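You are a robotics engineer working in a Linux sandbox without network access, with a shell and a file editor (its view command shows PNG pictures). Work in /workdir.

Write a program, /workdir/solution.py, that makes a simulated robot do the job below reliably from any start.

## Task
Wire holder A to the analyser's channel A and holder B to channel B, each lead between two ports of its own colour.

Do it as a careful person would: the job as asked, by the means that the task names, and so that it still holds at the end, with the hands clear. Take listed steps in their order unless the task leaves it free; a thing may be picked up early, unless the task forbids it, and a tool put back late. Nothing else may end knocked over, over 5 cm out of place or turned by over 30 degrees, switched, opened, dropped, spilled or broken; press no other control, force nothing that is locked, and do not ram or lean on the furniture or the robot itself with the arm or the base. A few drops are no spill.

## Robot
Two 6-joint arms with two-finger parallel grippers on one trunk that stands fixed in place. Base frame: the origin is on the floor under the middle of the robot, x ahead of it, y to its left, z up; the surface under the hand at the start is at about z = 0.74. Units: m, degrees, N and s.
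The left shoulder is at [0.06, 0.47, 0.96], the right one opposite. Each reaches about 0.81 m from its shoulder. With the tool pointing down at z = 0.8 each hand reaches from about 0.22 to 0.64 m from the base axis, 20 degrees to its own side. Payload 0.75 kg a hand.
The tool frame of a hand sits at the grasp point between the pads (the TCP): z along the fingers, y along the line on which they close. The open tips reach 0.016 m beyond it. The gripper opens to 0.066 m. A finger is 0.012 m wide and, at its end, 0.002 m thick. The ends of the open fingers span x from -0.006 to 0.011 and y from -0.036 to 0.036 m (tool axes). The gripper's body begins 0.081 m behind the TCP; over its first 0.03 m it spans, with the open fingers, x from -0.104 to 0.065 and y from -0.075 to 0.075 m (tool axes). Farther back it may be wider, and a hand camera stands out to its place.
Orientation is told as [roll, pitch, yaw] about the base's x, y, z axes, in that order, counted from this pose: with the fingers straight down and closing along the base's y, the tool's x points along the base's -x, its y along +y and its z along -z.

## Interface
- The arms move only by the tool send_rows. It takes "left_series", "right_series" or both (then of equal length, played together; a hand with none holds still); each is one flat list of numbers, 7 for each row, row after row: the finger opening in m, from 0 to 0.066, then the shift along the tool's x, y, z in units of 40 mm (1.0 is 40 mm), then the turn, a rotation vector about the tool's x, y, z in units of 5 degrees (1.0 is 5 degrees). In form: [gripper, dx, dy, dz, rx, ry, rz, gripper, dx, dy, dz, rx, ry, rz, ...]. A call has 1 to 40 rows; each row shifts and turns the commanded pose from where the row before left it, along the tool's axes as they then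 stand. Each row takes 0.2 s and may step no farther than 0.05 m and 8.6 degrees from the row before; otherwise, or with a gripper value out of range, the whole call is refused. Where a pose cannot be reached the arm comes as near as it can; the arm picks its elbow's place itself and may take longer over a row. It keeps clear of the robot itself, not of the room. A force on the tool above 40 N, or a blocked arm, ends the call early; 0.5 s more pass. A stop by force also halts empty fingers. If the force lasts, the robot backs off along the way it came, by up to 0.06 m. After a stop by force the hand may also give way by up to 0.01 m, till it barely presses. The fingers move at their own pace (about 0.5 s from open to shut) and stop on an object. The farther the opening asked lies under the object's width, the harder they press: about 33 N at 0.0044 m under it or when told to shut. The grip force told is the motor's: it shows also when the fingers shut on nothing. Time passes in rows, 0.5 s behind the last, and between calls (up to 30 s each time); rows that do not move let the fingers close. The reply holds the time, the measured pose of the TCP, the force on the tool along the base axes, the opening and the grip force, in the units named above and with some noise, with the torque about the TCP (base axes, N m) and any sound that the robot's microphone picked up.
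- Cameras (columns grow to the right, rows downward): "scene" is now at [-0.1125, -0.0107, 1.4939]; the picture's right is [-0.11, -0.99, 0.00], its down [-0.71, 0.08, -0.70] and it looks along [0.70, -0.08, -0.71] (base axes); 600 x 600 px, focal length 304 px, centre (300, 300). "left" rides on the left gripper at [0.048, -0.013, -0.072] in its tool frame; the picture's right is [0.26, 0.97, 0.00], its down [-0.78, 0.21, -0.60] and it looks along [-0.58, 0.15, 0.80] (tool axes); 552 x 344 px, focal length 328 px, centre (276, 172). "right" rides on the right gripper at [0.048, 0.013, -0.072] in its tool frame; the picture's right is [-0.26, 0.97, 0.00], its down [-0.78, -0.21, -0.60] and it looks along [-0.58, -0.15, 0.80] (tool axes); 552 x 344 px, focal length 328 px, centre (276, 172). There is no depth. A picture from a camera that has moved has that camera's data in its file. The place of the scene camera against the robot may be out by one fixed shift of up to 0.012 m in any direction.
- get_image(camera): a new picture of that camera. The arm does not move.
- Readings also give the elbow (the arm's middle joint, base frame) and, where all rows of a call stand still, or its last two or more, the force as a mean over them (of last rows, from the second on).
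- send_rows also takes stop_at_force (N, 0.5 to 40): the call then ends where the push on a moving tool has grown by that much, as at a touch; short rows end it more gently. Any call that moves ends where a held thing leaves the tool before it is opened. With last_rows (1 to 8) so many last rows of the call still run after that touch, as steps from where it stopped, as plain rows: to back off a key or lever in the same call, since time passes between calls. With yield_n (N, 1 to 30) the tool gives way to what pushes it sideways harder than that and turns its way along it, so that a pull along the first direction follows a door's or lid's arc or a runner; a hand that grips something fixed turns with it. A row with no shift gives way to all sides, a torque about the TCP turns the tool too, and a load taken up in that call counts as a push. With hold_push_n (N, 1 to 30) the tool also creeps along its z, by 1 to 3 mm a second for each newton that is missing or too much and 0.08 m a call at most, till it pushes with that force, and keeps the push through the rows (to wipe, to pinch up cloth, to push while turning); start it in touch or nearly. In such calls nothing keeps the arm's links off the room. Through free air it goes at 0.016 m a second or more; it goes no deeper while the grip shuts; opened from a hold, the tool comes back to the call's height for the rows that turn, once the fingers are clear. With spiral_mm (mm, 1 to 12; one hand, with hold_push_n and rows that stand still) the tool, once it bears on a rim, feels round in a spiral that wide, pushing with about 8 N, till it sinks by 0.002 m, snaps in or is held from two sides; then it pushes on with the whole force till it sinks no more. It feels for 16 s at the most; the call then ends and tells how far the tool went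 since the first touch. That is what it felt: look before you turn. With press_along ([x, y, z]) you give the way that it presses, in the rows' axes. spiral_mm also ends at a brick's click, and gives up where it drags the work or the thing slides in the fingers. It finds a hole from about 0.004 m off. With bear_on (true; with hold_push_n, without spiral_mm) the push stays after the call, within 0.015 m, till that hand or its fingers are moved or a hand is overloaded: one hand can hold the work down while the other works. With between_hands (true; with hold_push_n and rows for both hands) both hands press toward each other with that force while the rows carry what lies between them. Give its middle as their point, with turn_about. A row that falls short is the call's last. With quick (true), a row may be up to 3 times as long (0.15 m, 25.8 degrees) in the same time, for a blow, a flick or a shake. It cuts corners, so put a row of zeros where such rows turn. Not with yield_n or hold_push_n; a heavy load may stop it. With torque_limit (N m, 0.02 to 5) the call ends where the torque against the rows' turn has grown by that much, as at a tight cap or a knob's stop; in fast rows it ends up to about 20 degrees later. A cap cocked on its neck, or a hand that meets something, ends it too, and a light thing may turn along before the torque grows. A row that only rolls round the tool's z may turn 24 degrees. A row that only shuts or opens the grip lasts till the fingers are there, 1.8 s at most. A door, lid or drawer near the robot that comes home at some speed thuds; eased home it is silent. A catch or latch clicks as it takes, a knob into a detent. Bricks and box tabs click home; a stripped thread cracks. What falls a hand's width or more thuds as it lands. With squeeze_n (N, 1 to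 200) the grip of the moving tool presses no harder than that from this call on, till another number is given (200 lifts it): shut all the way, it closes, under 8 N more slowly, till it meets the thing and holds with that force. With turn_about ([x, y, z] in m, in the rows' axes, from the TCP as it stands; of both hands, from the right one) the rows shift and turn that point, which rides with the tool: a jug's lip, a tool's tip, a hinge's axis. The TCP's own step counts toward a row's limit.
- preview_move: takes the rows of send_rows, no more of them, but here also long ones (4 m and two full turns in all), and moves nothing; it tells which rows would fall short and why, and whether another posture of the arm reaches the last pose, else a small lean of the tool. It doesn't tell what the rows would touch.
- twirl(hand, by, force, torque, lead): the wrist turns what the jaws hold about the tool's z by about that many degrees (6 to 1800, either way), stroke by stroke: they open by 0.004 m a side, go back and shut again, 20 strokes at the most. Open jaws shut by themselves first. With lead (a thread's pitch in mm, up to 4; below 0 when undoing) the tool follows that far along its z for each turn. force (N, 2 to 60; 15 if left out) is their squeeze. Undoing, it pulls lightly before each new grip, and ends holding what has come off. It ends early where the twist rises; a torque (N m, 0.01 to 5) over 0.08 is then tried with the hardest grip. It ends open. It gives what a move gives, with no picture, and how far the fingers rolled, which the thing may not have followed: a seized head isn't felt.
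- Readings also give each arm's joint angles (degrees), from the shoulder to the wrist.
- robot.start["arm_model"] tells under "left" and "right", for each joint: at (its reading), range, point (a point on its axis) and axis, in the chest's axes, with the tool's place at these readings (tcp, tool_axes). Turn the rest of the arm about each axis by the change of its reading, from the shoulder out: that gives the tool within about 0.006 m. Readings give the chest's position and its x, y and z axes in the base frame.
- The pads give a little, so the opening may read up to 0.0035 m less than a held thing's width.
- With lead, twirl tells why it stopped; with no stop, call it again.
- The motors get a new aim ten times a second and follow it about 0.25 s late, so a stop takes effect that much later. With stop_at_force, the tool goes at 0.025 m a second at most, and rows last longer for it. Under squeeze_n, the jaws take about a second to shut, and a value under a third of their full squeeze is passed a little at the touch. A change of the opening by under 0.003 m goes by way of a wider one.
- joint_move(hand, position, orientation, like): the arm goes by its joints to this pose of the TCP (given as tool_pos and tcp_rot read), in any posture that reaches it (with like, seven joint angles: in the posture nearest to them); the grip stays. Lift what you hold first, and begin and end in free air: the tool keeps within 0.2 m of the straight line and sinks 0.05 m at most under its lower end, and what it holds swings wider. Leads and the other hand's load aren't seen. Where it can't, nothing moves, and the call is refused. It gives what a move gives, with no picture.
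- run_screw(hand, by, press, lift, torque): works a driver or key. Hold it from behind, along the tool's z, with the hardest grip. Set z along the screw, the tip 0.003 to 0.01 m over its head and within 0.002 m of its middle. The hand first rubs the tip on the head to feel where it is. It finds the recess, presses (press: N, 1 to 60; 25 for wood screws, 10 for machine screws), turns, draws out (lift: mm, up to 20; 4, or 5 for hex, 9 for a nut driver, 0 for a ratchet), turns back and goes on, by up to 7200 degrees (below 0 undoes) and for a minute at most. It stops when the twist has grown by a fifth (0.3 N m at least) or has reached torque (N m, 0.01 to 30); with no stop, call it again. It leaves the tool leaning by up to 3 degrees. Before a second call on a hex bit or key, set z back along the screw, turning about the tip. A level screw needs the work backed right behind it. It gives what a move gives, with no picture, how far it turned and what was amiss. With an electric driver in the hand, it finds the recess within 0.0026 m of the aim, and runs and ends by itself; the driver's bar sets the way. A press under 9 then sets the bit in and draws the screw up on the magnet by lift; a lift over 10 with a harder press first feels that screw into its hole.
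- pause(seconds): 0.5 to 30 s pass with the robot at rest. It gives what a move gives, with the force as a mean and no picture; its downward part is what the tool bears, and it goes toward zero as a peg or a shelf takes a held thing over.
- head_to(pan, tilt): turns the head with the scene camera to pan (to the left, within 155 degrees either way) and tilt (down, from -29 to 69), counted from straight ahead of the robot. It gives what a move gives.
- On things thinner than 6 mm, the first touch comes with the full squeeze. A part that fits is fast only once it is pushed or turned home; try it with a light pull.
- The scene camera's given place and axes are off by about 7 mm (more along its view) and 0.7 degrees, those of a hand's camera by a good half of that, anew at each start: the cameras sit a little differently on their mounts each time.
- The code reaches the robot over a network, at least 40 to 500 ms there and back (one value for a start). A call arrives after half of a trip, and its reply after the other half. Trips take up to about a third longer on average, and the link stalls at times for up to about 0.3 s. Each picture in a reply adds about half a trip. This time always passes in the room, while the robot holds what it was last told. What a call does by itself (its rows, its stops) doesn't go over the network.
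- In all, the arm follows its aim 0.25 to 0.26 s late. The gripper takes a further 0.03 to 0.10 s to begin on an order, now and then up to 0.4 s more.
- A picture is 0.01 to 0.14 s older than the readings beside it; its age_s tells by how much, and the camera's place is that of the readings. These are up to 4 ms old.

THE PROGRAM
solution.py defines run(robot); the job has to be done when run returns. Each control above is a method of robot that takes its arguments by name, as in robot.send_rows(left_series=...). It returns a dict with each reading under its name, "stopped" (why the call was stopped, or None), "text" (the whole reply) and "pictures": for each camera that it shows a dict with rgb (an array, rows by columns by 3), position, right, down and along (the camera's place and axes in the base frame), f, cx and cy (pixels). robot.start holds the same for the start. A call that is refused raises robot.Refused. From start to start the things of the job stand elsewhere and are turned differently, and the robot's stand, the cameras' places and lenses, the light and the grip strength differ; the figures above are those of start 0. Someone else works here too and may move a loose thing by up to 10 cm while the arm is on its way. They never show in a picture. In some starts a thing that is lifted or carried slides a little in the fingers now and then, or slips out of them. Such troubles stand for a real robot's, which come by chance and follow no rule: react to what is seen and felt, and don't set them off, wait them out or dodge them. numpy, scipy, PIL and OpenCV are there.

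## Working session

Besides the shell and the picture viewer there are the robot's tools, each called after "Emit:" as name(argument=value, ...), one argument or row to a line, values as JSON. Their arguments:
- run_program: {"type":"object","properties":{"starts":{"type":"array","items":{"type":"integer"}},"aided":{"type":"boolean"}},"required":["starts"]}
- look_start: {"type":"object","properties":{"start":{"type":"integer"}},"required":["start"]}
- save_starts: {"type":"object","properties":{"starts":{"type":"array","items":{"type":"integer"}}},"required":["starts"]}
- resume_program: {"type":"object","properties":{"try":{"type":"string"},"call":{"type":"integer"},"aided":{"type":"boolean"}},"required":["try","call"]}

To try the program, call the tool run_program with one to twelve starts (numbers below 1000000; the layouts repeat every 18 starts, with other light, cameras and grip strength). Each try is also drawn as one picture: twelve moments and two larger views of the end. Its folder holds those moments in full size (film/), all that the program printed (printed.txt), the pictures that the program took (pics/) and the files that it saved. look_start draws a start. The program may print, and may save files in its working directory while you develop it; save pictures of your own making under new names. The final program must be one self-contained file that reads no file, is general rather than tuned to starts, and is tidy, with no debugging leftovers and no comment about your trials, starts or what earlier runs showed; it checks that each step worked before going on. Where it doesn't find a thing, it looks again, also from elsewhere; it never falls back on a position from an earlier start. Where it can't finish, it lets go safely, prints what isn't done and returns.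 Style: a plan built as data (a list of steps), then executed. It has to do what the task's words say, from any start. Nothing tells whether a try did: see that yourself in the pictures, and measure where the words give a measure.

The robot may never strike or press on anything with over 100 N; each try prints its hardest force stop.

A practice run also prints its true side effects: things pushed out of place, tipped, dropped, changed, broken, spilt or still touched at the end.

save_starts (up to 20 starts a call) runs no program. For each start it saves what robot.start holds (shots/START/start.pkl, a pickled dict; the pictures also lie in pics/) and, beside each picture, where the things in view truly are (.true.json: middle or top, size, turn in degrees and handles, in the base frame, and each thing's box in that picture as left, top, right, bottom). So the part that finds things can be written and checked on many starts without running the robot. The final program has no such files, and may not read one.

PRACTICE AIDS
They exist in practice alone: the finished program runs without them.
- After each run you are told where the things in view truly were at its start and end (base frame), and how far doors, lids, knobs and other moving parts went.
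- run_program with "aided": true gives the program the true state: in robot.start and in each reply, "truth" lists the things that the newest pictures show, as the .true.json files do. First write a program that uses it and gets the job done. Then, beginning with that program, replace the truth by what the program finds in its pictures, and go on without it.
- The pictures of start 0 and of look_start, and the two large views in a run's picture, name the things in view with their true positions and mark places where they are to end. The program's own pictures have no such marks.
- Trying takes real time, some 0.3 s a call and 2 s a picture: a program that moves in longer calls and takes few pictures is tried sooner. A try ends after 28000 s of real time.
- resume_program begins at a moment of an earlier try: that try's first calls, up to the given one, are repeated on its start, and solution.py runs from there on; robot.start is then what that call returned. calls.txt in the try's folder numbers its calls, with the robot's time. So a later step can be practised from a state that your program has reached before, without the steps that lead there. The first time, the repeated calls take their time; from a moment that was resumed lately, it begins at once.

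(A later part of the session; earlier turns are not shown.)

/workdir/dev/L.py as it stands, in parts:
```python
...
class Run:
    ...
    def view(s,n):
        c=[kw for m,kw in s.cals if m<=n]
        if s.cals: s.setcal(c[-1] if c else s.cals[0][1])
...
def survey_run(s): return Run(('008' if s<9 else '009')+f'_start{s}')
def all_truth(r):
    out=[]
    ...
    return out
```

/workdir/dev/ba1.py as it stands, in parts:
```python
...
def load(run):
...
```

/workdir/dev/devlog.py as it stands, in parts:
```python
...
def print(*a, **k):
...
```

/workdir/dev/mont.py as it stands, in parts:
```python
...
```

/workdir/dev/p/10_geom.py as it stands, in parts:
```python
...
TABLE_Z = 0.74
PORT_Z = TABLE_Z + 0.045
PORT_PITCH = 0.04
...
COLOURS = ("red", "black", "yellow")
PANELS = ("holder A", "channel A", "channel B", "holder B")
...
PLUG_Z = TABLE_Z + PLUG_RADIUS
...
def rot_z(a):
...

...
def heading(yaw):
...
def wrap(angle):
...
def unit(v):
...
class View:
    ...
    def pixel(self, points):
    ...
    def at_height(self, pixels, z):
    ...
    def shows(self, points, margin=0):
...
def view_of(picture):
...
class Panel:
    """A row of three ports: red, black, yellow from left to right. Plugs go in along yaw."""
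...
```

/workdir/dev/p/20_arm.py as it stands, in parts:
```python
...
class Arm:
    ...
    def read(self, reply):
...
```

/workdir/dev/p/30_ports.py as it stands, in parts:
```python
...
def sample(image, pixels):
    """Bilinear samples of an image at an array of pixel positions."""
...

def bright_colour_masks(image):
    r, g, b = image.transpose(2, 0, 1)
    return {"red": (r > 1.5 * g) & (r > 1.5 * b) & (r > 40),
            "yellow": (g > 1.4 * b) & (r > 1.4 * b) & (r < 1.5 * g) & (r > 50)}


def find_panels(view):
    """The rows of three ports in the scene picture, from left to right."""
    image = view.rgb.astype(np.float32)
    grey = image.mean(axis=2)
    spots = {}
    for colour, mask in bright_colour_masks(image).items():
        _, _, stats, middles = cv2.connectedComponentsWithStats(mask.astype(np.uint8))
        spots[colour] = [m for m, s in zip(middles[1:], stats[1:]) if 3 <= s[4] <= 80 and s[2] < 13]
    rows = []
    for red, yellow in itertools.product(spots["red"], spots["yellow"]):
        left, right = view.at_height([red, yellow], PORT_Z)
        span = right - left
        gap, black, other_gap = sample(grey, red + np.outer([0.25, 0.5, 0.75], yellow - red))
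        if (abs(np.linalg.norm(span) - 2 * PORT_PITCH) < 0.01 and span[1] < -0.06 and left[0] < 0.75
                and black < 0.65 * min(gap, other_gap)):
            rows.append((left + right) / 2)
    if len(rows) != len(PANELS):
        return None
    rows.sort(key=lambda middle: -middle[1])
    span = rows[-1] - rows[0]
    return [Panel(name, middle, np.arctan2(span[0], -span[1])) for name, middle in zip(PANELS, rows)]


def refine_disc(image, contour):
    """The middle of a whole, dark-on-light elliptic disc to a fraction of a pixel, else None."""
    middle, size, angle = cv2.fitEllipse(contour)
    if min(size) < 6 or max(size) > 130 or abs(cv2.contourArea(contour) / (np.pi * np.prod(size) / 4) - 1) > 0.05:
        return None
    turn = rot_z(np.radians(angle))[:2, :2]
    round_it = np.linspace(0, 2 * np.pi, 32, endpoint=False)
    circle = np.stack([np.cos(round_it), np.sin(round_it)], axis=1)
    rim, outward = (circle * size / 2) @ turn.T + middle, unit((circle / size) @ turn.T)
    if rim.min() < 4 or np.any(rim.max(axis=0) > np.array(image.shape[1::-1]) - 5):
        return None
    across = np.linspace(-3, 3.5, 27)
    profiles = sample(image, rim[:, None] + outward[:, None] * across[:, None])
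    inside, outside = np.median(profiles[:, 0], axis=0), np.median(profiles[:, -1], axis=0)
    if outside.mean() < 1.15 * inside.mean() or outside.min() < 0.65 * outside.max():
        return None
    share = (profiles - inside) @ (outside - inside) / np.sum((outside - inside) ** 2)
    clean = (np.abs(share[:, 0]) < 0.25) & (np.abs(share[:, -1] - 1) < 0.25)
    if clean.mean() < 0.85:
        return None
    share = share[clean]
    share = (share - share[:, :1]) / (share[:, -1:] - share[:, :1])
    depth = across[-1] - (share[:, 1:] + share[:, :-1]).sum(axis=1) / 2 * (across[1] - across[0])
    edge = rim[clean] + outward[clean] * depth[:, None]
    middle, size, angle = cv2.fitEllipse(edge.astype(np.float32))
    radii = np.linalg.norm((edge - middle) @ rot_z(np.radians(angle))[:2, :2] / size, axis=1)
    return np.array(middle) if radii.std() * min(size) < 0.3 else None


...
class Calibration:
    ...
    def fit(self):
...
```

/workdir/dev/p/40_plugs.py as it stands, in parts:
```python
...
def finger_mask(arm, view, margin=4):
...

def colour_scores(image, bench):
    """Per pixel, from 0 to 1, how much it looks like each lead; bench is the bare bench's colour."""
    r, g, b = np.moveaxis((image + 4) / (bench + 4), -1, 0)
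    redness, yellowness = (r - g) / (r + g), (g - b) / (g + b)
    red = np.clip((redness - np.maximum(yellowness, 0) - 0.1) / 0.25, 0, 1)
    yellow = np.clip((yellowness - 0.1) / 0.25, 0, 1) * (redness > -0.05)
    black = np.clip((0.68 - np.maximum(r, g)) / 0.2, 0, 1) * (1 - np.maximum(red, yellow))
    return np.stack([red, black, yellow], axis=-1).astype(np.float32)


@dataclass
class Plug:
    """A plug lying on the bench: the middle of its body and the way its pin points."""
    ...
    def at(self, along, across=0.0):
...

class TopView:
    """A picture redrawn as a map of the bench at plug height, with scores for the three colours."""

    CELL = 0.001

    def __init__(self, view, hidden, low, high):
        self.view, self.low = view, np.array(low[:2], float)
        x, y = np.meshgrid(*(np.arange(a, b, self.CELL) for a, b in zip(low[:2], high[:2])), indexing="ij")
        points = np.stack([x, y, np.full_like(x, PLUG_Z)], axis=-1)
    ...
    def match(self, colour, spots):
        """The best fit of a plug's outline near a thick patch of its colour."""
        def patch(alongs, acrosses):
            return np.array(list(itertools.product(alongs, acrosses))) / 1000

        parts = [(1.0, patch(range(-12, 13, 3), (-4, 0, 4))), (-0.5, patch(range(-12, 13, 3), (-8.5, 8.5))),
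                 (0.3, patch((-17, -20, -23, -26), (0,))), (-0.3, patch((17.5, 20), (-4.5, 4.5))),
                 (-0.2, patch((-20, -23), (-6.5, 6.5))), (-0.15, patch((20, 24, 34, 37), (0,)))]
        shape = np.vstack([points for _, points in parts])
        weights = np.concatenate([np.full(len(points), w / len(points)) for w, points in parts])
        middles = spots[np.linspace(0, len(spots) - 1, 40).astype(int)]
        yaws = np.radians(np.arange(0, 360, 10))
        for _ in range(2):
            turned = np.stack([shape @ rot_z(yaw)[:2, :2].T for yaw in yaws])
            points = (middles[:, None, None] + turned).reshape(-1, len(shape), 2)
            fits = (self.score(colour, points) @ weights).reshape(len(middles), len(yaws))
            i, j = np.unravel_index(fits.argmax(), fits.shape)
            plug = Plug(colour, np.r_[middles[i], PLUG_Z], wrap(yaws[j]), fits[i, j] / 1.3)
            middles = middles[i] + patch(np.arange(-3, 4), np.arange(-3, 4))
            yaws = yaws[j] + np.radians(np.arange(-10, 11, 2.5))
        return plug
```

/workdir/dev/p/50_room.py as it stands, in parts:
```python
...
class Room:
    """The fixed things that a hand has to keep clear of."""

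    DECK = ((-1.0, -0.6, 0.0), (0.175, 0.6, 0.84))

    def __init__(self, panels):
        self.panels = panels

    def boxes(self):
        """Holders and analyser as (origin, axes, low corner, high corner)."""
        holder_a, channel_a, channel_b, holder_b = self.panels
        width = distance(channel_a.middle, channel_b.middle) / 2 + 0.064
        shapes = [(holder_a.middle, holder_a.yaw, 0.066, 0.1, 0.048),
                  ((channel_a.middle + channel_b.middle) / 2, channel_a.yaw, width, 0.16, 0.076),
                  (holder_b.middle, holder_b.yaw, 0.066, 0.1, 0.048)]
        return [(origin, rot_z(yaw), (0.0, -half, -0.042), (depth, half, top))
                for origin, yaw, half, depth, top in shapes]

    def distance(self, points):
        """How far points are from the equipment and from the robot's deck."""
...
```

View /tmp/a.png

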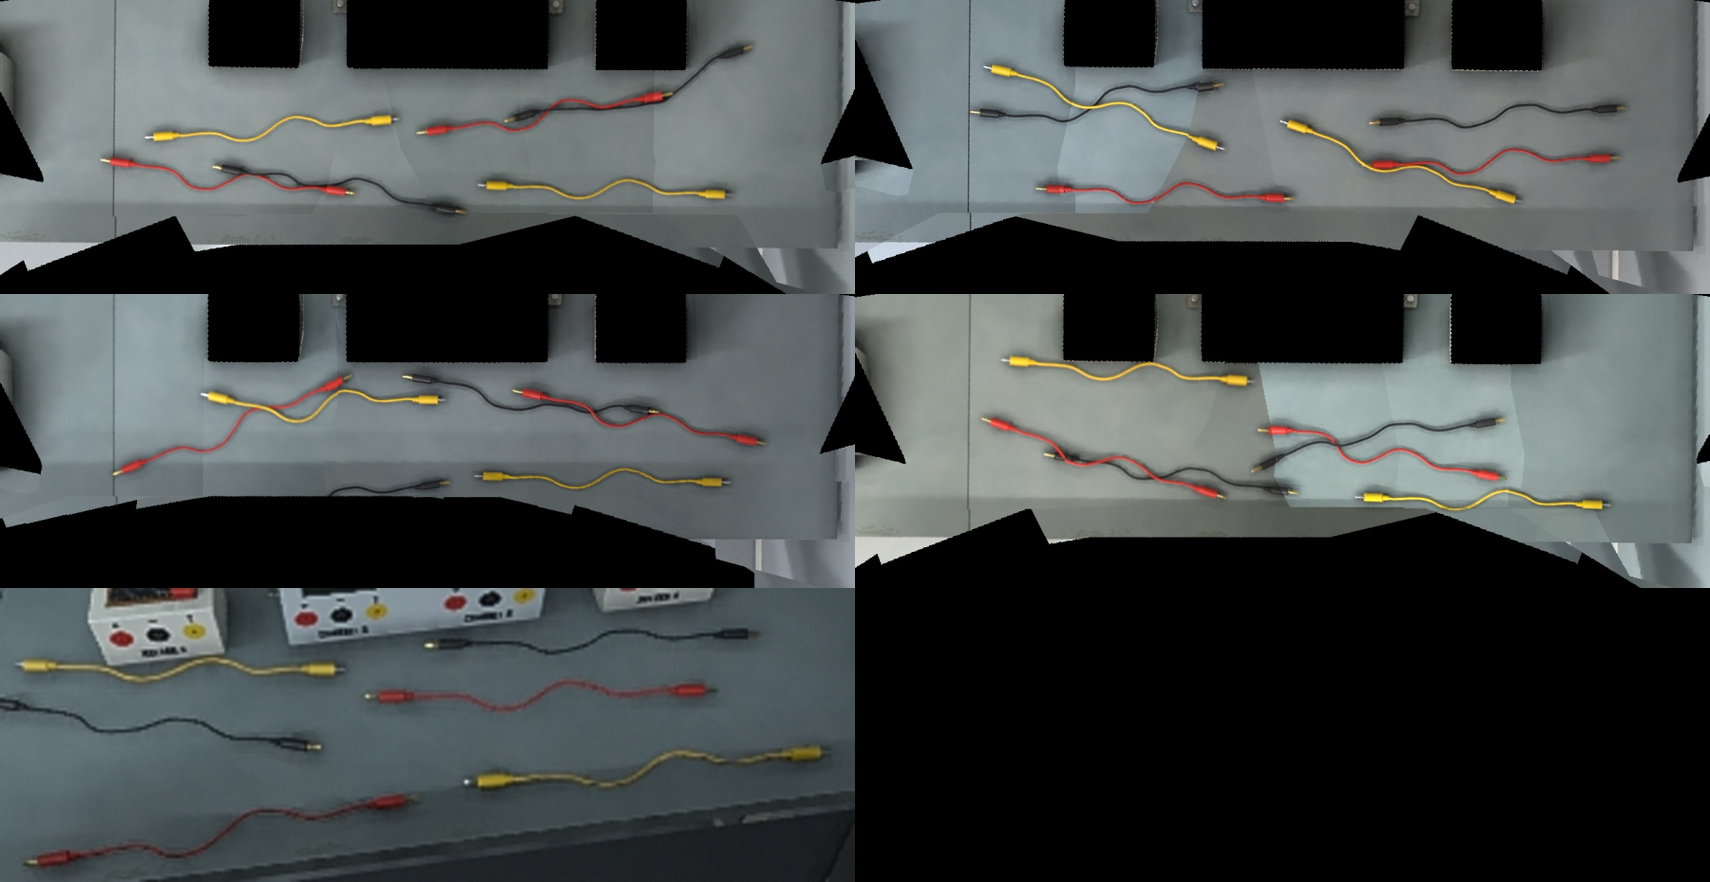

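```bash
cd /workdir/dev; python3 - <<'EOF'
s=open('p/50_room.py').read()
s=s.replace("DECK = ((-1.0, -0.6, 0.0), (0.175, 0.6, 0.84))","DECK = ((-1.0, -0.6, TABLE_Z), (0.175, 0.6, 0.84))")
s=s.replace("(holder_a.middle, holder_a.yaw, 0.066, 0.1, 0.048)","(holder_a.middle, holder_a.yaw, 0.066, 0.1, 0.045)").replace("width, 0.16, 0.076","width, 0.16, 0.073").replace("(holder_b.middle, holder_b.yaw, 0.066, 0.1, 0.048)","(holder_b.middle, holder_b.yaw, 0.066, 0.1, 0.045)").replace("(0.0, -half, -0.042)","(0.0, -half, TABLE_Z - PORT_Z)")
open('p/50_room.py','w').write(s)

s=open('p/30_ports.py').read()
old=s[s.index("def bright_colour_masks"):s.index("def refine_disc")]
new='''def balanced(view):
    """The picture with its colour cast taken out, so that the bench is a middling grey."""
    image = view.rgb.astype(np.float32)
    pixels = image[::4, ::4].reshape(-1, 3)
    light = pixels.sum(axis=1)
    return image * (110 / np.maximum(np.median(pixels[light >= np.median(light)], axis=0), 10))


def bright_colour_masks(image, ratio=1.45):
    r, g, b = image.transpose(2, 0, 1)
    return {"red": (r > ratio * g) & (r > ratio * b) & (r > 30),
            "yellow": (g > ratio * b) & (r > ratio * b) & (r < 1.6 * g) & (r > 40)}


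def port_rows(view, ratio):
    """The middles of all rows of a red, a black and a yellow spot that are spaced like ports."""
    image = balanced(view)
    grey = image.mean(axis=2)
    spots = {}
    for colour, mask in bright_colour_masks(image, ratio).items():
        _, _, stats, middles = cv2.connectedComponentsWithStats(mask.astype(np.uint8))
        spots[colour] = [m for m, s in zip(middles[1:], stats[1:]) if 3 <= s[4] <= 100 and s[2] < 14]
    rows = []
    for red, yellow in itertools.product(spots["red"], spots["yellow"]):
        left, right = view.at_height([red, yellow], PORT_Z)
        span = right - left
        gap, black, other_gap = sample(grey, red + np.outer([0.25, 0.5, 0.75], yellow - red))
        if (abs(np.linalg.norm(span) - 2 * PORT_PITCH) < 0.01 and span[1] < -0.06 and left[0] < 0.75
                and black < 0.7 * min(gap, other_gap)):
            rows.append((left + right) / 2)
    return sorted(rows, key=lambda middle: -middle[1])


def find_panels(view):
    """The four panels, which stand in one line, in the scene picture; None if they do not all show."""
    for ratio in (1.6, 1.4, 1.9, 1.25):
        for rows in itertools.combinations(port_rows(view, ratio), len(PANELS)):
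            span = rows[-1] - rows[0]
            yaw = np.arctan2(span[0], -span[1])
            if np.ptp(np.array(rows) @ heading(yaw)) < 0.02 and np.diff(rows, axis=0)[:, 1].max() < -0.1:
                return [Panel(name, middle, yaw) for name, middle in zip(PANELS, rows)]
    return None


'''
s=s.replace(old,new)
s=s.replace("    image = view.rgb.astype(np.float32)\n    smooth = cv2.GaussianBlur","    image = balanced(view)\n    smooth = cv2.GaussianBlur")
open('p/30_ports.py','w').write(s)

s=open('p/40_plugs.py').read()
old=s[s.index("class TopView:"):]
new='''def patch(alongs, acrosses):
    """A grid of points beside a plug's axis, from millimetres."""
    return np.array(list(itertools.product(alongs, acrosses))) / 1000


def bare_bench(image, known):
    """The bench's colour under each cell of a map, with leads and their shadows taken out."""
    colour = np.median(image[known], axis=0)
    light = np.where(known, (image / colour).min(axis=2), 1.0).astype(np.float32)
    coarse = np.clip(light[::3, ::3] * 128, 0, 255).astype(np.uint8)
    coarse = cv2.morphologyEx(cv2.medianBlur(coarse, 3), cv2.MORPH_CLOSE, np.ones((9, 9)))
    smooth = cv2.GaussianBlur(np.minimum(coarse / 128.0, 1.5), (0, 0), 1.5)
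    return colour * cv2.resize(smooth, light.shape[::-1])[..., None]


class BenchMap:
    """Hand pictures redrawn as one map of the bench, with a score for each colour in every cell."""

    CELL = 0.001

    def __init__(self, low, high):
        self.low = np.array(low[:2], float)
        x, y = np.meshgrid(*(np.arange(a, b, self.CELL) for a, b in zip(low[:2], high[:2])), indexing="ij")
        self.points = np.stack([x, y, np.full_like(x, PLUG_Z)], axis=-1).astype(np.float32)
        self.steepness = np.zeros(x.shape, np.float32)
        self.scores = np.zeros((len(COLOURS) + 1,) + x.shape, np.float32)  # the last is for bare metal

    def add(self, view, hidden):
        """Take from a picture the cells that it shows more steeply than the earlier ones did."""
        pixels = view.pixel(self.points)
        known = view.shows(self.points, 1) & (sample(hidden.astype(np.float32), pixels) < 0.1)
        if known.sum() < 500:
            return
        image = sample(view.rgb.astype(np.float32), pixels)
        steepness = known * unit(view.place - self.points)[..., 2]
        better = steepness > self.steepness
        self.steepness[better] = steepness[better]
        self.scores[:, better] = colour_scores(image[better], bare_bench(image, known)[better])

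    def cell(self, points):
        return ((np.asarray(points)[..., :2] - self.low) / self.CELL)[..., ::-1]

    def score(self, colour, points):
        return sample(self.scores[(COLOURS + ("metal",)).index(colour)], self.cell(points))

    def seen(self, points):
        return sample(np.pad((self.steepness > 0).astype(np.float32), 1), self.cell(points) + 1) > 0.9

    def plugs(self, colour):
        """All plugs of a colour that lie in view, the clearest first."""
        core = cv2.getStructuringElement(cv2.MORPH_ELLIPSE, (9, 9)).astype(np.float32)
        fill = cv2.filter2D(self.scores[COLOURS.index(colour)], -1, core / core.sum())
        fits = []
        while fill.max() > 0.6 and len(fits) < 40:
            row, column = np.unravel_index(fill.argmax(), fill.shape)
            cv2.circle(fill, (int(column), int(row)), 14, 0.0, -1)
            fits.append(self.match(colour, self.points[row, column, :2]))
        found = []
        for plug in sorted(fits, key=lambda fit: -fit.score):
            if plug.score > 0.5 and all(distance(plug.middle, other.middle) > 0.02 for other in found):
                found.append(plug)
        return found

    def match(self, colour, spot):
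        """The best fit of a plug's outline near a thick patch of its colour."""
        parts = [(colour, 0.8, patch(range(-12, 13, 3), (-4, 0, 4))),
                 (colour, -0.5, patch(range(-12, 13, 4), (-8.5, 8.5))),
                 (colour, 0.2, patch((-17, -20, -23, -26), (0,))),
                 (colour, -0.25, patch((17.5, 20), (-4.5, 4.5))),
                 (colour, -0.15, patch((-20, -23), (-6.5, 6.5))),
                 (colour, -0.1, patch((34, 37, 40), (0,))),
                 ("metal", 0.3, patch((18, 21, 24, 27), (0,))),
                 ("metal", -0.3, patch((20, 25), (-5, 5)))]
        middles, yaws = spot + patch(range(-12, 13, 3), range(-12, 13, 3)), np.radians(np.arange(0, 360, 12))
        for _ in range(2):
            turns = np.stack([rot_z(yaw)[:2, :2].T for yaw in yaws])
            fits = sum(weight * self.score(layer, (middles[:, None, None] + shape @ turns).reshape(len(middles), -1, 2))
                       .reshape(len(middles), len(yaws), -1).mean(axis=2) for layer, weight, shape in parts)
            i, j = np.unravel_index(fits.argmax(), fits.shape)
            plug = Plug(colour, np.r_[middles[i], PLUG_Z], wrap(yaws[j]), fits[i, j])
            middles, yaws = middles[i] + patch(range(-4, 5), range(-4, 5)), yaws[j] + np.radians(np.arange(-12, 13, 2))
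        return plug
'''
s=s.replace(old,new)
old=s[s.index("def colour_scores"):s.index("@dataclass\nclass Plug")]
new='''def colour_scores(image, bench):
    """How much, from 0 to 1, each pixel looks like the three leads and like a pin."""
    r, g, b = np.moveaxis((image + 4) / (bench + 4), -1, 0)
    redness, yellowness = (r - g) / (r + g), (g - b) / (g + b)
    red = np.clip((redness - np.maximum(yellowness, 0) - 0.1) / 0.25, 0, 1)
    yellow = np.clip((yellowness - 0.12) / 0.25, 0, 1) * (redness > -0.05)
    black = np.clip((0.66 - np.maximum(r, g)) / 0.2, 0, 1) * np.clip(1 - (r - b) / (r + b) / 0.15, 0, 1)
    metal = np.clip(np.maximum((r - b) / (r + b) / 0.15, (g - 0.95) / 0.25), 0, 1) * (1 - np.maximum(red, yellow ** 4))
    return np.stack([red, black, yellow, metal])


'''
s=s.replace(old,new)
open('p/40_plugs.py','w').write(s)
EOF
cat > t_map.py <<'EOF'
import sys; sys.path.insert(0,'/workdir/dev')
from L import *
import json
def make(r):
    ns=[n for n in r.pics if n>r.cals[0][0]]
    x=r.panels[1].middle[0]; m=BenchMap([max(x-0.29,0.18),r.panels[3].middle[1]-0.275],[x+0.1,r.panels[0].middle[1]+0.33])
    for n in ns:
        a,v=r.view(n); m.add(v,finger_mask(a,v)|r.room.mask(v))
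    return m
def show(m):
    s=m.scores; im=np.full(s.shape[1:]+(3,),150.)
    for k,c in zip((3,0,1,2),((0,255,255),(255,0,0),(0,0,0),(255,255,0))): im=im*(1-s[k][...,None])+np.array(c)*s[k][...,None]
    im[m.steepness==0]=(60,60,120)
    return im.astype(np.uint8)
if __name__=='__main__':
  for s in range(18):
    f=sorted(glob.glob(f"/workdir/runs/{'008' if s<9 else '009'}_start{s}/pics/*scene.png"))[1]; j=json.load(open(f[:-3]+'json')); j['rgb']=np.array(Image.open(f).convert('RGB'))
    fp=find_panels(view_of(j))
    if s==9: print(9,fp is not None); continue
    r=survey_run(s); t0=time.time(); m=make(r); t1=time.time(); T=all_truth(r); good=[];bad=[];E=[]
    for c in COLOURS:
        for p in m.plugs(c):
            d=min((distance(p.at(0.003),t) for cc,t in T if cc==c))
            out=np.sign(p.yaw)
            if d<0.012: good.append(p); E.append(d)
            else: bad.append(p)
    print(s,fp is not None and round(max(distance(a.middle,b.middle) for a,b in zip(fp,r.panels)),3),len(T),len(good),'min %.2f'%min(p.score for p in good),'err %.1f'%(max(E)*1000),[(p.colour,p.middle[:2].round(2),round(float(p.score),2)) for p in bad],'%.1f %.1f'%(t1-t0,time.time()-t1))
EOF
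OMP_NUM_THREADS=1 python3 t_map.py
```

```text
0 0.007 10 10 min 0.76 err 4.6 [('red', array([ 0.45, -0.36]), 0.73), ('red', array([0.34, 0.17]), 0.7), ('red', array([ 0.43, -0.17]), 0.68), ('red', array([ 0.45, -0.33]), 0.68), ('red', array([0.33, 0.11]), 0.65), ('red', array([0.34, 0.21]), 0.63), ('red', array([ 0.42, -0.11]), 0.61), ('red', array([ 0.43, -0.24]), 0.6), ('red', array([ 0.46, -0.3 ]), 0.58), ('red', array([ 0.45, -0.27]), 0.57), ('red', array([0.36, 0.35]), 0.56), ('red', array([ 0.41, -0.2 ]), 0.55), ('red', array([0.35, 0.32]), 0.54), ('red', array([0.34, 0.29]), 0.51), ('black', array([ 0.21, -0.02]), 0.77), ('black', array([0.21, 0.04]), 0.68), ('black', array([ 0.58, -0.26]), 0.65), ('black', array([ 0.24, -0.1 ]), 0.63), ('black', array([ 0.54, -0.26]), 0.55), ('black', array([0.23, 0.01]), 0.53), ('yellow', array([ 0.33, -0.18]), 1.3), ('yellow', array([ 0.32, -0.5 ]), 1.08), ('yellow', array([ 0.32, -0.48]), 0.67), ('yellow', array([0.41, 0.26]), 0.6), ('yellow', array([ 0.33, -0.24]), 0.58), ('yellow', array([ 0.32, -0.44]), 0.56), ('yellow', array([0.42, 0.07]), 0.56)] 0.7 0.7
1 0.016 10 10 min 0.82 err 4.4 [('red', array([ 0.48, -0.09]), 0.67), ('red', array([0.29, 0.22]), 0.6), ('red', array([ 0.27, -0.05]), 0.58), ('red', array([ 0.46, -0.33]), 0.57), ('red', array([ 0.46, -0.35]), 0.56), ('red', array([ 0.27, -0.02]), 0.55), ('red', array([ 0.48, -0.13]), 0.55), ('red', array([0.28, 0.18]), 0.54), ('red', array([ 0.48, -0.28]), 0.54), ('red', array([0.29, 0.03]), 0.52), ('red', array([0.27, 0.11]), 0.52), ('red', array([0.29, 0.07]), 0.51), ('red', array([ 0.47, -0.3 ]), 0.51), ('red', array([0.27, 0.13]), 0.51), ('black', array([ 0.22, -0.09]), 0.73), ('black', array([0.24, 0.01]), 0.72), ('black', array([ 0.58, -0.26]), 0.68), ('black',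 array([ 0.23, -0.17]), 0.68), ('black', array([0.57, 0.12]), 0.63), ('black', array([ 0.23, -0.02]), 0.62), ('black', array([0.43, 0.02]), 0.61), ('black', array([0.42, 0.06]), 0.59), ('yellow', array([ 0.33, -0.17]), 1.3), ('yellow', array([ 0.34, -0.49]), 1.14), ('yellow', array([0.48, 0.22]), 0.67), ('yellow', array([0.45, 0.09]), 0.67), ('yellow', array([0.46, 0.11]), 0.64), ('yellow', array([0.48, 0.26]), 0.62), ('yellow', array([0.48, 0.19]), 0.61), ('yellow', array([0.5 , 0.29]), 0.6), ('yellow', array([0.48, 0.15]), 0.58)] 0.9 0.8
2 0.024 10 10 min 0.89 err 10.3 [('red', array([ 0.35, -0.08]), 0.61), ('red', array([ 0.43, -0.51]), 0.61), ('red', array([ 0.42, -0.47]), 0.56), ('red', array([ 0.36, -0.3 ]), 0.53), ('red', array([ 0.41, -0.43]), 0.52), ('red', array([ 0.35, -0.01]), 0.52), ('red', array([ 0.35, -0.05]), 0.52), ('red', array([0.36, 0.03]), 0.52), ('red', array([ 0.36, -0.33]), 0.52), ('red', array([ 0.36, -0.27]), 0.51), ('red', array([ 0.4 , -0.39]), 0.51), ('red', array([0.33, 0.17]), 0.5), ('black', array([0.29, 0.04]), 0.83), ('black', array([ 0.28, -0.23]), 0.71), ('black', array([ 0.63, -0.36]), 0.69), ('black', array([0.29, 0.06]), 0.64), ('black', array([ 0.59, -0.56]), 0.58), ('yellow', array([ 0.45, -0.34]), 1.3), ('yellow', array([ 0.43, -0.67]), 1.15), ('yellow', array([0.53, 0.15]), 0.67), ('yellow', array([ 0.49, -0.09]), 0.66), ('yellow', array([ 0.44, -0.57]), 0.66), ('yellow', array([0.52, 0.13]), 0.64), ('yellow', array([ 0.43, -0.6 ]), 0.61), ('yellow', array([ 0.5 , -0.05]), 0.6), ('yellow', array([ 0.45, -0.4 ]), 0.58), ('yellow', array([0.51, 0.1 ]), 0.58), ('yellow', array([ 0.43, -0.45]), 0.57), ('yellow', array([ 0.43, -0.47]), 0.54), ('yellow', array([ 0.45, -0.53]), 0.52), ('yellow', array([ 0.44, -0.42]), 0.52)] 0.9 0.8
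3 0.02 10 10 min 0.87 err 8.3 [('red', array([0.4, 0.1]), 0.75), ('red', array([0.39, 0.17]), 0.69), ('red', array([ 0.42, -0.32]), 0.58), ('red', array([ 0.43, -0.49]), 0.57), ('red', array([ 0.42, -0.54]), 0.56), ('red', array([0.36, 0.22]), 0.56), ('red', array([ 0.41, -0.35]), 0.55), ('red', array([0.32, 0.33]), 0.54), ('red', array([ 0.43, -0.46]), 0.53), ('red', array([ 0.4 , -0.39]), 0.51), ('red', array([ 0.41, -0.42]), 0.5), ('black', array([0.19, 0.08]), 0.86), ('black', array([ 0.19, -0.11]), 0.74), ('black', array([ 0.54, -0.31]), 0.59), ('yellow', array([ 0.24, -0.18]), 1.3), ('yellow', array([ 0.23, -0.51]), 1.15), ('yellow', array([0.4 , 0.12]), 0.73), ('yellow', array([ 0.24, -0.2 ]), 0.69), ('yellow', array([ 0.39, -0.02]), 0.69), ('yellow', array([0.4 , 0.17]), 0.67), ('yellow', array([0.41, 0.08]), 0.66), ('yellow', array([ 0.24, -0.44]), 0.65), ('yellow', array([ 0.24, -0.47]), 0.62), ('yellow', array([ 0.23, -0.27]), 0.62), ('yellow', array([0.42, 0.21]), 0.59), ('yellow', array([ 0.24, -0.4 ]), 0.57), ('yellow', array([ 0.24, -0.34]), 0.54)] 0.7 0.7
4 0.021 11 11 min 0.77 err 5.1 [('red', array([0.34, 0.03]), 0.57), ('red', array([ 0.35, -0.34]), 0.56), ('red', array([ 0.35, -0.36]), 0.55), ('red', array([0.34, 0.05]), 0.54), ('red', array([0.4 , 0.25]), 0.54), ('red', array([0.39, 0.23]), 0.53), ('red', array([ 0.36, -0.16]), 0.52), ('red', array([ 0.37, -0.27]), 0.52), ('red', array([0.38, 0.12]), 0.52), ('red', array([ 0.37, -0.14]), 0.51), ('red', array([0.36, 0.17]), 0.5), ('black', array([0.24, 0.02]), 0.84), ('black', array([ 0.58, -0.25]), 0.73), ('black', array([ 0.24, -0.09]), 0.72), ('black', array([0.21, 0.05]), 0.67), ('black', array([ 0.54, -0.25]), 0.61), ('black', array([ 0.53, -0.46]), 0.55), ('yellow', array([ 0.35, -0.57]), 1.13),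 ('yellow', array([ 0.35, -0.55]), 0.69), ('yellow', array([0.46, 0.21]), 0.65), ('yellow', array([0.45, 0.08]), 0.63), ('yellow', array([0.48, 0.14]), 0.59), ('yellow', array([0.47, 0.11]), 0.54), ('yellow', array([0.47, 0.16]), 0.54), ('yellow', array([0.48, 0.27]), 0.54), ('yellow', array([ 0.32, -0.38]), 0.54), ('yellow', array([ 0.34, -0.42]), 0.51)] 0.9 0.8
5 0.004 10 10 min 0.89 err 10.1 [('red', array([ 0.31, -0.03]), 0.63), ('red', array([0.32, 0.19]), 0.62), ('red', array([ 0.36, -0.34]), 0.62), ('red', array([0.3 , 0.08]), 0.59), ('red', array([ 0.37, -0.54]), 0.57), ('red', array([0.32, 0.17]), 0.56), ('red', array([ 0.35, -0.39]), 0.55), ('red', array([ 0.38, -0.48]), 0.54), ('red', array([ 0.31, -0.08]), 0.53), ('red', array([ 0.38, -0.46]), 0.51), ('red', array([0.3, 0.1]), 0.5), ('black', array([ 0.21, -0.05]), 0.81), ('black', array([0.21, 0.  ]), 0.73), ('black', array([0.23, 0.07]), 0.72), ('black', array([ 0.22, -0.16]), 0.64), ('black', array([ 0.23, -0.02]), 0.63), ('black', array([ 0.57, -0.31]), 0.61), ('black', array([ 0.55, -0.31]), 0.52), ('yellow', array([ 0.42, -0.15]), 1.3), ('yellow', array([ 0.31, -0.46]), 1.2), ('yellow', array([ 0.36, -0.26]), 0.74), ('yellow', array([0.45, 0.16]), 0.73), ('yellow', array([0.46, 0.2 ]), 0.7), ('yellow', array([ 0.35, -0.28]), 0.7), ('yellow', array([0.41, 0.03]), 0.7), ('yellow', array([ 0.41, -0.17]), 0.68), ('yellow', array([ 0.34, -0.35]), 0.67), ('yellow', array([ 0.32, -0.41]), 0.65), ('yellow', array([0.45, 0.13]), 0.61), ('yellow', array([ 0.35, -0.31]), 0.61), ('yellow', array([0.49, 0.27]), 0.59), ('yellow', array([ 0.38, -0.23]), 0.59), ('yellow', array([ 0.39, -0.2 ]), 0.59), ('yellow', array([0.48, 0.24]), 0.58), ('yellow', array([0.42, 0.06]), 0.58)] 0.9 0.9
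6 0.01 10 5 min 1.10 err 10.9 [('red', array([ 0.47, -0.2 ]), 1.3), ('red', array([ 0.49, -0.52]), 1.27), ('red', array([ 0.49, -0.45]), 0.76), ('red', array([ 0.47, -0.34]), 0.66), ('red', array([ 0.47, -0.3 ]), 0.64), ('red', array([ 0.5 , -0.41]), 0.62), ('red', array([0.31, 0.1 ]), 0.56), ('red', array([0.31, 0.04]), 0.55), ('red', array([ 0.47, -0.27]), 0.53), ('red', array([ 0.3 , -0.02]), 0.53), ('red', array([ 0.49, -0.37]), 0.52), ('red', array([0.3 , 0.14]), 0.51), ('red', array([0.3, 0. ]), 0.5), ('red', array([0.31, 0.16]), 0.5), ('black', array([ 0.42, -0.13]), 1.23), ('black', array([0.22, 0.05]), 0.88), ('black', array([0.24, 0.02]), 0.85), ('black', array([ 0.59, -0.25]), 0.71), ('black', array([ 0.22, -0.08]), 0.71), ('black', array([ 0.24, -0.16]), 0.71), ('black', array([ 0.24, -0.02]), 0.58), ('black', array([ 0.56, -0.45]), 0.57), ('black', array([ 0.48, -0.43]), 0.56), ('black', array([ 0.47, -0.33]), 0.5), ('yellow', array([ 0.34, -0.12]), 1.3), ('yellow', array([ 0.44, -0.05]), 1.28), ('yellow', array([ 0.35, -0.45]), 1.08), ('yellow', array([ 0.44, -0.01]), 0.72), ('yellow', array([0.45, 0.01]), 0.71), ('yellow', array([0.48, 0.2 ]), 0.65), ('yellow', array([ 0.34, -0.21]), 0.64), ('yellow', array([0.49, 0.23]), 0.63), ('yellow', array([0.47, 0.1 ]), 0.63), ('yellow', array([0.47, 0.17]), 0.62), ('yellow', array([ 0.34, -0.15]), 0.62), ('yellow', array([0.46, 0.03]), 0.62), ('yellow', array([0.47, 0.06]), 0.61), ('yellow', array([ 0.34, -0.18]), 0.6), ('yellow', array([0.46, 0.12]), 0.59), ('yellow', array([ 0.34, -0.39]), 0.59), ('yellow', array([ 0.35, -0.37]), 0.58), ('yellow', array([ 0.34, -0.42]), 0.58), ('yellow', array([ 0.33, -0.25]), 0.54)] 0.8 0.8
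7 0.005 10 10 min 0.78 err 4.2 [('red', array([ 0.44, -0.13]), 0.77), ('red', array([ 0.42, -0.26]), 0.75), ('red', array([ 0.3 , -0.02]), 0.73), ('red', array([ 0.29, -0.04]), 0.71), ('red', array([ 0.29, -0.11]), 0.69), ('red', array([ 0.42, -0.21]), 0.67), ('red', array([ 0.28, -0.09]), 0.62), ('red', array([ 0.39, -0.34]), 0.6), ('red', array([ 0.39, -0.31]), 0.6), ('red', array([0.3 , 0.15]), 0.58), ('red', array([0.3 , 0.11]), 0.57), ('red', array([ 0.45, -0.09]), 0.55), ('red', array([ 0.41, -0.16]), 0.53), ('red', array([0.28, 0.07]), 0.52), ('red', array([ 0.41, -0.18]), 0.51), ('black', array([0.23, 0.01]), 0.89), ('black', array([ 0.23, -0.1 ]), 0.76), ('black', array([ 0.57, -0.26]), 0.75), ('black', array([0.21, 0.04]), 0.73), ('black', array([ 0.21, -0.02]), 0.71), ('black', array([ 0.43, -0.2 ]), 0.6), ('black', array([ 0.54, -0.25]), 0.59), ('black', array([ 0.53, -0.46]), 0.57), ('black', array([ 0.56, -0.46]), 0.53), ('black', array([ 0.4, -0.3]), 0.52), ('black', array([ 0.3 , -0.02]), 0.51), ('black', array([ 0.24, -0.25]), 0.5), ('yellow', array([ 0.32, -0.19]), 1.28), ('yellow', array([ 0.3 , -0.52]), 1.23), ('yellow', array([ 0.3 , -0.48]), 0.64), ('yellow', array([0.42, 0.  ]), 0.64), ('yellow', array([0.47, 0.26]), 0.63), ('yellow', array([ 0.3, -0.3]), 0.61), ('yellow', array([ 0.3 , -0.33]), 0.6), ('yellow', array([ 0.32, -0.42]), 0.58), ('yellow', array([0.46, 0.22]), 0.57), ('yellow', array([ 0.3 , -0.44]), 0.57), ('yellow', array([ 0.31, -0.25]), 0.57), ('yellow', array([0.45, 0.07]), 0.55), ('yellow', array([ 0.31, -0.27]), 0.54)] 0.9 0.9
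8 0.016 11 11 min 0.86 err 4.7 [('red', array([0.34, 0.11]), 0.57), ('red', array([ 0.31, -0.21]), 0.55), ('red', array([ 0.29, -0.07]), 0.55), ('red', array([0.32, 0.37]), 0.54), ('red', array([ 0.29, -0.28]), 0.54), ('red', array([ 0.28, -0.17]), 0.53), ('red', array([0.34, 0.18]), 0.52), ('red', array([ 0.3 , -0.24]), 0.52), ('red', array([0.31, 0.28]), 0.52), ('red', array([0.33, 0.15]), 0.52), ('red', array([0.32, 0.33]), 0.52), ('red', array([0.34, 0.2 ]), 0.51), ('red', array([0.31, 0.31]), 0.51), ('red', array([ 0.29, -0.09]), 0.51), ('black', array([0.17, 0.01]), 0.94), ('black', array([ 0.19, -0.02]), 0.69), ('black', array([0.52, 0.17]), 0.66), ('black', array([ 0.53, -0.21]), 0.65), ('black', array([0.19, 0.15]), 0.58), ('black', array([ 0.18, -0.21]), 0.58), ('black', array([ 0.48, -0.41]), 0.57), ('black', array([ 0.49, -0.2 ]), 0.56), ('yellow', array([ 0.29, -0.55]), 1.14), ('yellow', array([0.42, 0.18]), 0.74), ('yellow', array([0.41, 0.16]), 0.72), ('yellow', array([ 0.3 , -0.53]), 0.72), ('yellow', array([0.44, 0.25]), 0.7), ('yellow', array([ 0.33, -0.25]), 0.68), ('yellow', array([0.47, 0.37]), 0.68), ('yellow', array([ 0.31, -0.34]), 0.67), ('yellow', array([0.44, 0.27]), 0.67), ('yellow', array([ 0.31, -0.36]), 0.67), ('yellow', array([0.44, 0.2 ]), 0.65), ('yellow', array([ 0.3 , -0.49]), 0.61), ('yellow', array([0.45, 0.33]), 0.61), ('yellow', array([0.44, 0.29]), 0.58), ('yellow', array([ 0.31, -0.46]), 0.58), ('yellow', array([ 0.32, -0.32]), 0.57)] 0.8 1.0
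9 True
10 0.006 11 11 min 0.72 err 4.5 [('red', array([ 0.4 , -0.37]), 0.71), ('red', array([ 0.38, -0.41]), 0.68), ('red', array([ 0.37, -0.54]), 0.67), ('red', array([0.39, 0.05]), 0.65), ('red', array([ 0.37, -0.49]), 0.61), ('red', array([ 0.41, -0.01]), 0.58), ('red', array([ 0.35, -0.62]), 0.58), ('red', array([0.4 , 0.01]), 0.58), ('red', array([ 0.36, -0.44]), 0.57), ('red', array([ 0.35, -0.58]), 0.57), ('red', array([ 0.36, -0.56]), 0.55), ('red', array([ 0.36, -0.46]), 0.54), ('red', array([0.38, 0.1 ]), 0.52), ('red', array([0.31, 0.24]), 0.52), ('black', array([ 0.17, -0.16]), 0.93), ('black', array([ 0.53, -0.36]), 0.68), ('black', array([ 0.17, -0.08]), 0.64), ('black', array([0.18, 0.04]), 0.61), ('black', array([ 0.39, -0.39]), 0.6), ('black', array([0.18, 0.16]), 0.57), ('black', array([ 0.18, -0.02]), 0.57), ('black', array([0.17, 0.01]), 0.56), ('black', array([ 0.49, -0.35]), 0.56), ('black', array([ 0.48, -0.56]), 0.53), ('yellow', array([ 0.27, -0.6 ]), 1.29), ('yellow', array([ 0.28, -0.29]), 0.72), ('yellow', array([ 0.4 , -0.09]), 0.7), ('yellow', array([ 0.28, -0.53]), 0.68), ('yellow', array([0.39, 0.08]), 0.67), ('yellow', array([ 0.4 , -0.13]), 0.65), ('yellow', array([0.38, 0.06]), 0.65), ('yellow', array([ 0.27, -0.37]), 0.63), ('yellow', array([ 0.28, -0.56]), 0.63), ('yellow', array([ 0.28, -0.33]), 0.6), ('yellow', array([ 0.41, -0.03]), 0.57), ('yellow', array([ 0.27, -0.41]), 0.57), ('yellow', array([ 0.29, -0.48]), 0.53)] 0.7 0.8
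11 0.011 10 9 min 0.87 err 5.3 [('red', array([0.36, 0.25]), 0.77), ('red', array([0.34, 0.11]), 0.64), ('red', array([0.32, 0.06]), 0.63), ('red', array([0.36, 0.21]), 0.58), ('red', array([0.4, 0.3]), 0.57), ('red', array([ 0.35, -0.36]), 0.56), ('red', array([0.37, 0.18]), 0.56), ('red', array([ 0.36, -0.3 ]), 0.56), ('red', array([ 0.35, -0.32]), 0.55), ('red', array([0.39, 0.28]), 0.55), ('red', array([ 0.37, -0.27]), 0.54), ('red', array([ 0.4 , -0.14]), 0.54), ('red', array([ 0.37, -0.17]), 0.53), ('red', array([ 0.37, -0.23]), 0.51), ('black', array([0.23, 0.01]), 0.64), ('black', array([ 0.58, -0.26]), 0.63), ('black', array([ 0.23, -0.1 ]), 0.59), ('black', array([0.37, 0.24]), 0.57), ('black', array([ 0.53, -0.46]), 0.57), ('black', array([ 0.23, -0.13]), 0.55), ('yellow', array([ 0.31, -0.21]), 1.3), ('yellow', array([ 0.29, -0.54]), 1.25), ('yellow', array([0.49, 0.03]), 0.72), ('yellow', array([0.5 , 0.25]), 0.67), ('yellow', array([ 0.3 , -0.47]), 0.65), ('yellow', array([ 0.3 , -0.51]), 0.65), ('yellow', array([ 0.3 , -0.25]), 0.63), ('yellow', array([0.5 , 0.28]), 0.63), ('yellow', array([ 0.29, -0.31]), 0.62), ('yellow', array([0.48, 0.06]), 0.61), ('yellow', array([ 0.31, -0.43]), 0.6), ('yellow', array([0.5 , 0.14]), 0.59), ('yellow', array([ 0.3 , -0.28]), 0.59), ('yellow', array([0.5, 0.1]), 0.56), ('yellow', array([ 0.3 , -0.37]), 0.56), ('yellow', array([ 0.29, -0.34]), 0.53)] 0.8 0.9
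12 0.007 10 10 min 0.81 err 3.4 [('red', array([0.26, 0.04]), 0.69), ('red', array([ 0.31, -0.48]), 0.61), ('red', array([ 0.33, -0.2 ]), 0.59), ('red', array([0.26, 0.06]), 0.57), ('red', array([ 0.31, -0.28]), 0.56), ('red', array([0.27, 0.08]), 0.55), ('red', array([ 0.31, -0.31]), 0.55), ('red', array([0.27, 0.3 ]), 0.55), ('red', array([ 0.32, -0.24]), 0.54), ('red', array([0.26, 0.28]), 0.53), ('red', array([ 0.31, -0.43]), 0.53), ('red', array([ 0.33, -0.37]), 0.52), ('red', array([0.27, 0.1 ]), 0.51), ('red', array([0.28, 0.16]), 0.51), ('red', array([0.28, 0.14]), 0.51), ('black', array([0.18, 0.14]), 0.87), ('black', array([ 0.17, -0.22]), 0.83), ('black', array([ 0.17, -0.19]), 0.8), ('black', array([ 0.18, -0.07]), 0.73), ('black', array([ 0.19, -0.04]), 0.72), ('black', array([0.18, 0.07]), 0.71), ('black', array([0.52, 0.17]), 0.71), ('black', array([0.18, 0.01]), 0.69), ('black', array([ 0.53, -0.21]), 0.67), ('black', array([ 0.19, -0.17]), 0.6), ('yellow', array([ 0.22, -0.04]), 1.3), ('yellow', array([ 0.23, -0.36]), 1.16), ('yellow', array([ 0.23, -0.32]), 0.64), ('yellow', array([ 0.22, -0.12]), 0.63), ('yellow', array([ 0.24, -0.26]), 0.63), ('yellow', array([0.39, 0.06]), 0.63), ('yellow', array([0.42, 0.3 ]), 0.62), ('yellow', array([0.4, 0.1]), 0.61), ('yellow', array([ 0.23, -0.29]), 0.59), ('yellow', array([ 0.22, -0.08]), 0.59), ('yellow', array([0.41, 0.15]), 0.58), ('yellow', array([0.4 , 0.21]), 0.58), ('yellow', array([0.41, 0.19]), 0.56), ('yellow', array([ 0.22, -0.18]), 0.54), ('yellow', array([ 0.21, -0.16]), 0.53)] 0.8 0.9
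13 0.009 10 10 min 0.94 err 4.2 [('red', array([ 0.27, -0.46]), 0.64), ('red', array([ 0.3 , -0.24]), 0.61), ('red', array([ 0.28, -0.37]), 0.61), ('red', array([ 0.27, -0.26]), 0.6), ('red', array([ 0.31, -0.21]), 0.57), ('red', array([0.33, 0.27]), 0.55), ('red', array([0.32, 0.05]), 0.55), ('red', array([ 0.27, -0.3 ]), 0.54), ('red', array([ 0.27, -0.4 ]), 0.53), ('red', array([0.32, 0.25]), 0.53), ('red', array([ 0.27, -0.42]), 0.53), ('red', array([0.33, 0.1 ]), 0.5), ('black', array([0.23, 0.02]), 0.79), ('black', array([ 0.58, -0.26]), 0.73), ('black', array([0.21, 0.04]), 0.65), ('black', array([ 0.23, -0.24]), 0.63), ('black', array([ 0.23, -0.09]), 0.62), ('black', array([ 0.5 , -0.41]), 0.61), ('black', array([ 0.5 , -0.44]), 0.6), ('black', array([ 0.54, -0.25]), 0.58), ('black', array([ 0.54, -0.46]), 0.56), ('black', array([ 0.22, -0.12]), 0.55), ('yellow', array([ 0.27, -0.08]), 1.3), ('yellow', array([ 0.29, -0.4 ]), 1.28), ('yellow', array([ 0.29, -0.34]), 0.78), ('yellow', array([ 0.29, -0.38]), 0.69), ('yellow', array([0.47, 0.04]), 0.62), ('yellow', array([ 0.27, -0.16]), 0.62), ('yellow', array([ 0.27, -0.12]), 0.6), ('yellow', array([0.46, 0.07]), 0.57), ('yellow', array([ 0.29, -0.26]), 0.55), ('yellow', array([ 0.27, -0.23]), 0.54), ('yellow', array([0.46, 0.14]), 0.53)] 0.8 0.8
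14 0.004 11 11 min 0.98 err 6.3 [('red', array([ 0.42, -0.37]), 0.58), ('red', array([ 0.42, -0.41]), 0.58), ('red', array([ 0.42, -0.35]), 0.57), ('red', array([ 0.42, -0.32]), 0.57), ('red', array([ 0.41, -0.16]), 0.55), ('red', array([ 0.41, -0.18]), 0.55), ('red', array([ 0.43, -0.3 ]), 0.54), ('red', array([0.26, 0.1 ]), 0.53), ('red', array([ 0.4 , -0.21]), 0.53), ('red', array([0.26, 0.07]), 0.52), ('red', array([0.26, 0.3 ]), 0.51), ('black', array([ 0.19, -0.03]), 0.75), ('black', array([ 0.29, -0.23]), 0.74), ('black', array([0.18, 0.14]), 0.69), ('black', array([0.18, 0.02]), 0.69), ('black', array([0.19, 0.06]), 0.67), ('black', array([ 0.19, -0.06]), 0.66), ('black', array([ 0.53, -0.21]), 0.63), ('black', array([ 0.18, -0.22]), 0.58), ('black', array([ 0.48, -0.41]), 0.54), ('yellow', array([ 0.36, -0.52]), 1.15), ('yellow', array([ 0.36, -0.5 ]), 0.72), ('yellow', array([ 0.28, -0.22]), 0.71), ('yellow', array([ 0.31, -0.35]), 0.68), ('yellow', array([ 0.29, -0.24]), 0.63), ('yellow', array([0.35, 0.1 ]), 0.62), ('yellow', array([ 0.29, -0.32]), 0.62), ('yellow', array([ 0.35, -0.46]), 0.6), ('yellow', array([0.35, 0.13]), 0.59), ('yellow', array([ 0.34, -0.43]), 0.55)] 0.8 0.8
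15 0.014 11 11 min 0.72 err 3.9 [('red', array([ 0.32, -0.31]), 0.7), ('red', array([ 0.43, -0.58]), 0.7), ('red', array([ 0.35, -0.4 ]), 0.61), ('red', array([ 0.42, -0.56]), 0.59), ('red', array([ 0.25, -0.04]), 0.59), ('red', array([ 0.41, -0.52]), 0.54), ('red', array([ 0.38, -0.45]), 0.54), ('red', array([0.25, 0.  ]), 0.54), ('red', array([ 0.34, -0.36]), 0.54), ('red', array([ 0.4 , -0.48]), 0.53), ('red', array([ 0.34, -0.38]), 0.53), ('red', array([0.25, 0.03]), 0.53), ('red', array([ 0.35, -0.43]), 0.53), ('red', array([0.26, 0.09]), 0.51), ('red', array([0.23, 0.21]), 0.5), ('black', array([0.19, 0.08]), 0.75), ('black', array([0.19, 0.05]), 0.7), ('black', array([ 0.19, -0.04]), 0.67), ('black', array([ 0.18, -0.11]), 0.67), ('black', array([ 0.53, -0.31]), 0.67), ('black', array([0.18, 0.01]), 0.65), ('black', array([0.52, 0.07]), 0.63), ('black', array([ 0.49, -0.3 ]), 0.57), ('black', array([ 0.49, -0.51]), 0.56), ('yellow', array([ 0.35, -0.68]), 1.26), ('yellow', array([ 0.36, -0.5 ]), 0.77), ('yellow', array([ 0.36, -0.46]), 0.74), ('yellow', array([0.41, 0.28]), 0.73), ('yellow', array([ 0.37, -0.43]), 0.66), ('yellow', array([0.4 , 0.22]), 0.65), ('yellow', array([ 0.35, -0.64]), 0.63), ('yellow', array([0.41, 0.03]), 0.61), ('yellow', array([ 0.38, -0.39]), 0.59), ('yellow', array([0.42, 0.08]), 0.58), ('yellow', array([0.41, 0.24]), 0.57), ('yellow', array([ 0.36, -0.57]), 0.54)] 0.8 0.9
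16 0.017 12 12 min 0.89 err 6.4 [('red', array([0.39, 0.02]), 0.66), ('red', array([ 0.39, -0.14]), 0.64), ('red', array([0.39, 0.07]), 0.57), ('red', array([ 0.39, -0.38]), 0.57), ('red', array([ 0.39, -0.41]), 0.54), ('red', array([ 0.4 , -0.33]), 0.54), ('red', array([0.39, 0.04]), 0.53), ('red', array([ 0.39, -0.19]), 0.53), ('red', array([0.4, 0.1]), 0.53), ('red', array([ 0.39, -0.16]), 0.53), ('red', array([0.39, 0.24]), 0.51), ('black', array([ 0.28, -0.2 ]), 0.81), ('black', array([ 0.64, -0.31]), 0.71), ('black', array([0.26, 0.11]), 0.7), ('black', array([0.29, 0.14]), 0.61), ('black', array([ 0.59, -0.51]), 0.58), ('black', array([ 0.6, -0.3]), 0.57), ('black', array([0.29, 0.08]), 0.56), ('yellow', array([0.46, 0.09]), 0.67), ('yellow', array([0.47, 0.01]), 0.66), ('yellow', array([ 0.34, -0.36]), 0.63), ('yellow', array([ 0.46, -0.02]), 0.61), ('yellow', array([ 0.35, -0.54]), 0.6), ('yellow', array([ 0.35, -0.52]), 0.58), ('yellow', array([ 0.34, -0.33]), 0.58), ('yellow', array([0.48, 0.17]), 0.58), ('yellow', array([0.48, 0.06]), 0.55)] 0.9 0.8
17 0.004 10 10 min 0.90 err 2.5 [('red', array([0.28, 0.27]), 0.63), ('red', array([ 0.39, -0.52]), 0.61), ('red', array([ 0.4 , -0.48]), 0.58), ('red', array([ 0.42, -0.29]), 0.58), ('red', array([ 0.41, -0.31]), 0.56), ('red', array([ 0.4 , -0.46]), 0.54), ('red', array([0.28, 0.25]), 0.54), ('red', array([ 0.4 , -0.33]), 0.53), ('red', array([0.27, 0.03]), 0.52), ('red', array([ 0.4 , -0.36]), 0.52), ('black', array([0.18, 0.14]), 0.85), ('black', array([ 0.54, -0.21]), 0.73), ('black', array([ 0.19, -0.02]), 0.69), ('black', array([0.18, 0.01]), 0.69), ('black', array([0.19, 0.06]), 0.68), ('black', array([ 0.18, -0.07]), 0.66), ('black', array([0.42, 0.07]), 0.64), ('black', array([ 0.49, -0.2 ]), 0.57), ('black',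 array([ 0.49, -0.41]), 0.55), ('yellow', array([ 0.27, -0.14]), 1.27), ('yellow', array([ 0.28, -0.46]), 1.11), ('yellow', array([0.4 , 0.11]), 0.69), ('yellow', array([0.4 , 0.18]), 0.67), ('yellow', array([ 0.43, -0.01]), 0.67), ('yellow', array([0.41, 0.06]), 0.61), ('yellow', array([0.41, 0.2 ]), 0.59), ('yellow', array([0.39, 0.14]), 0.58)] 0.7 0.7
```

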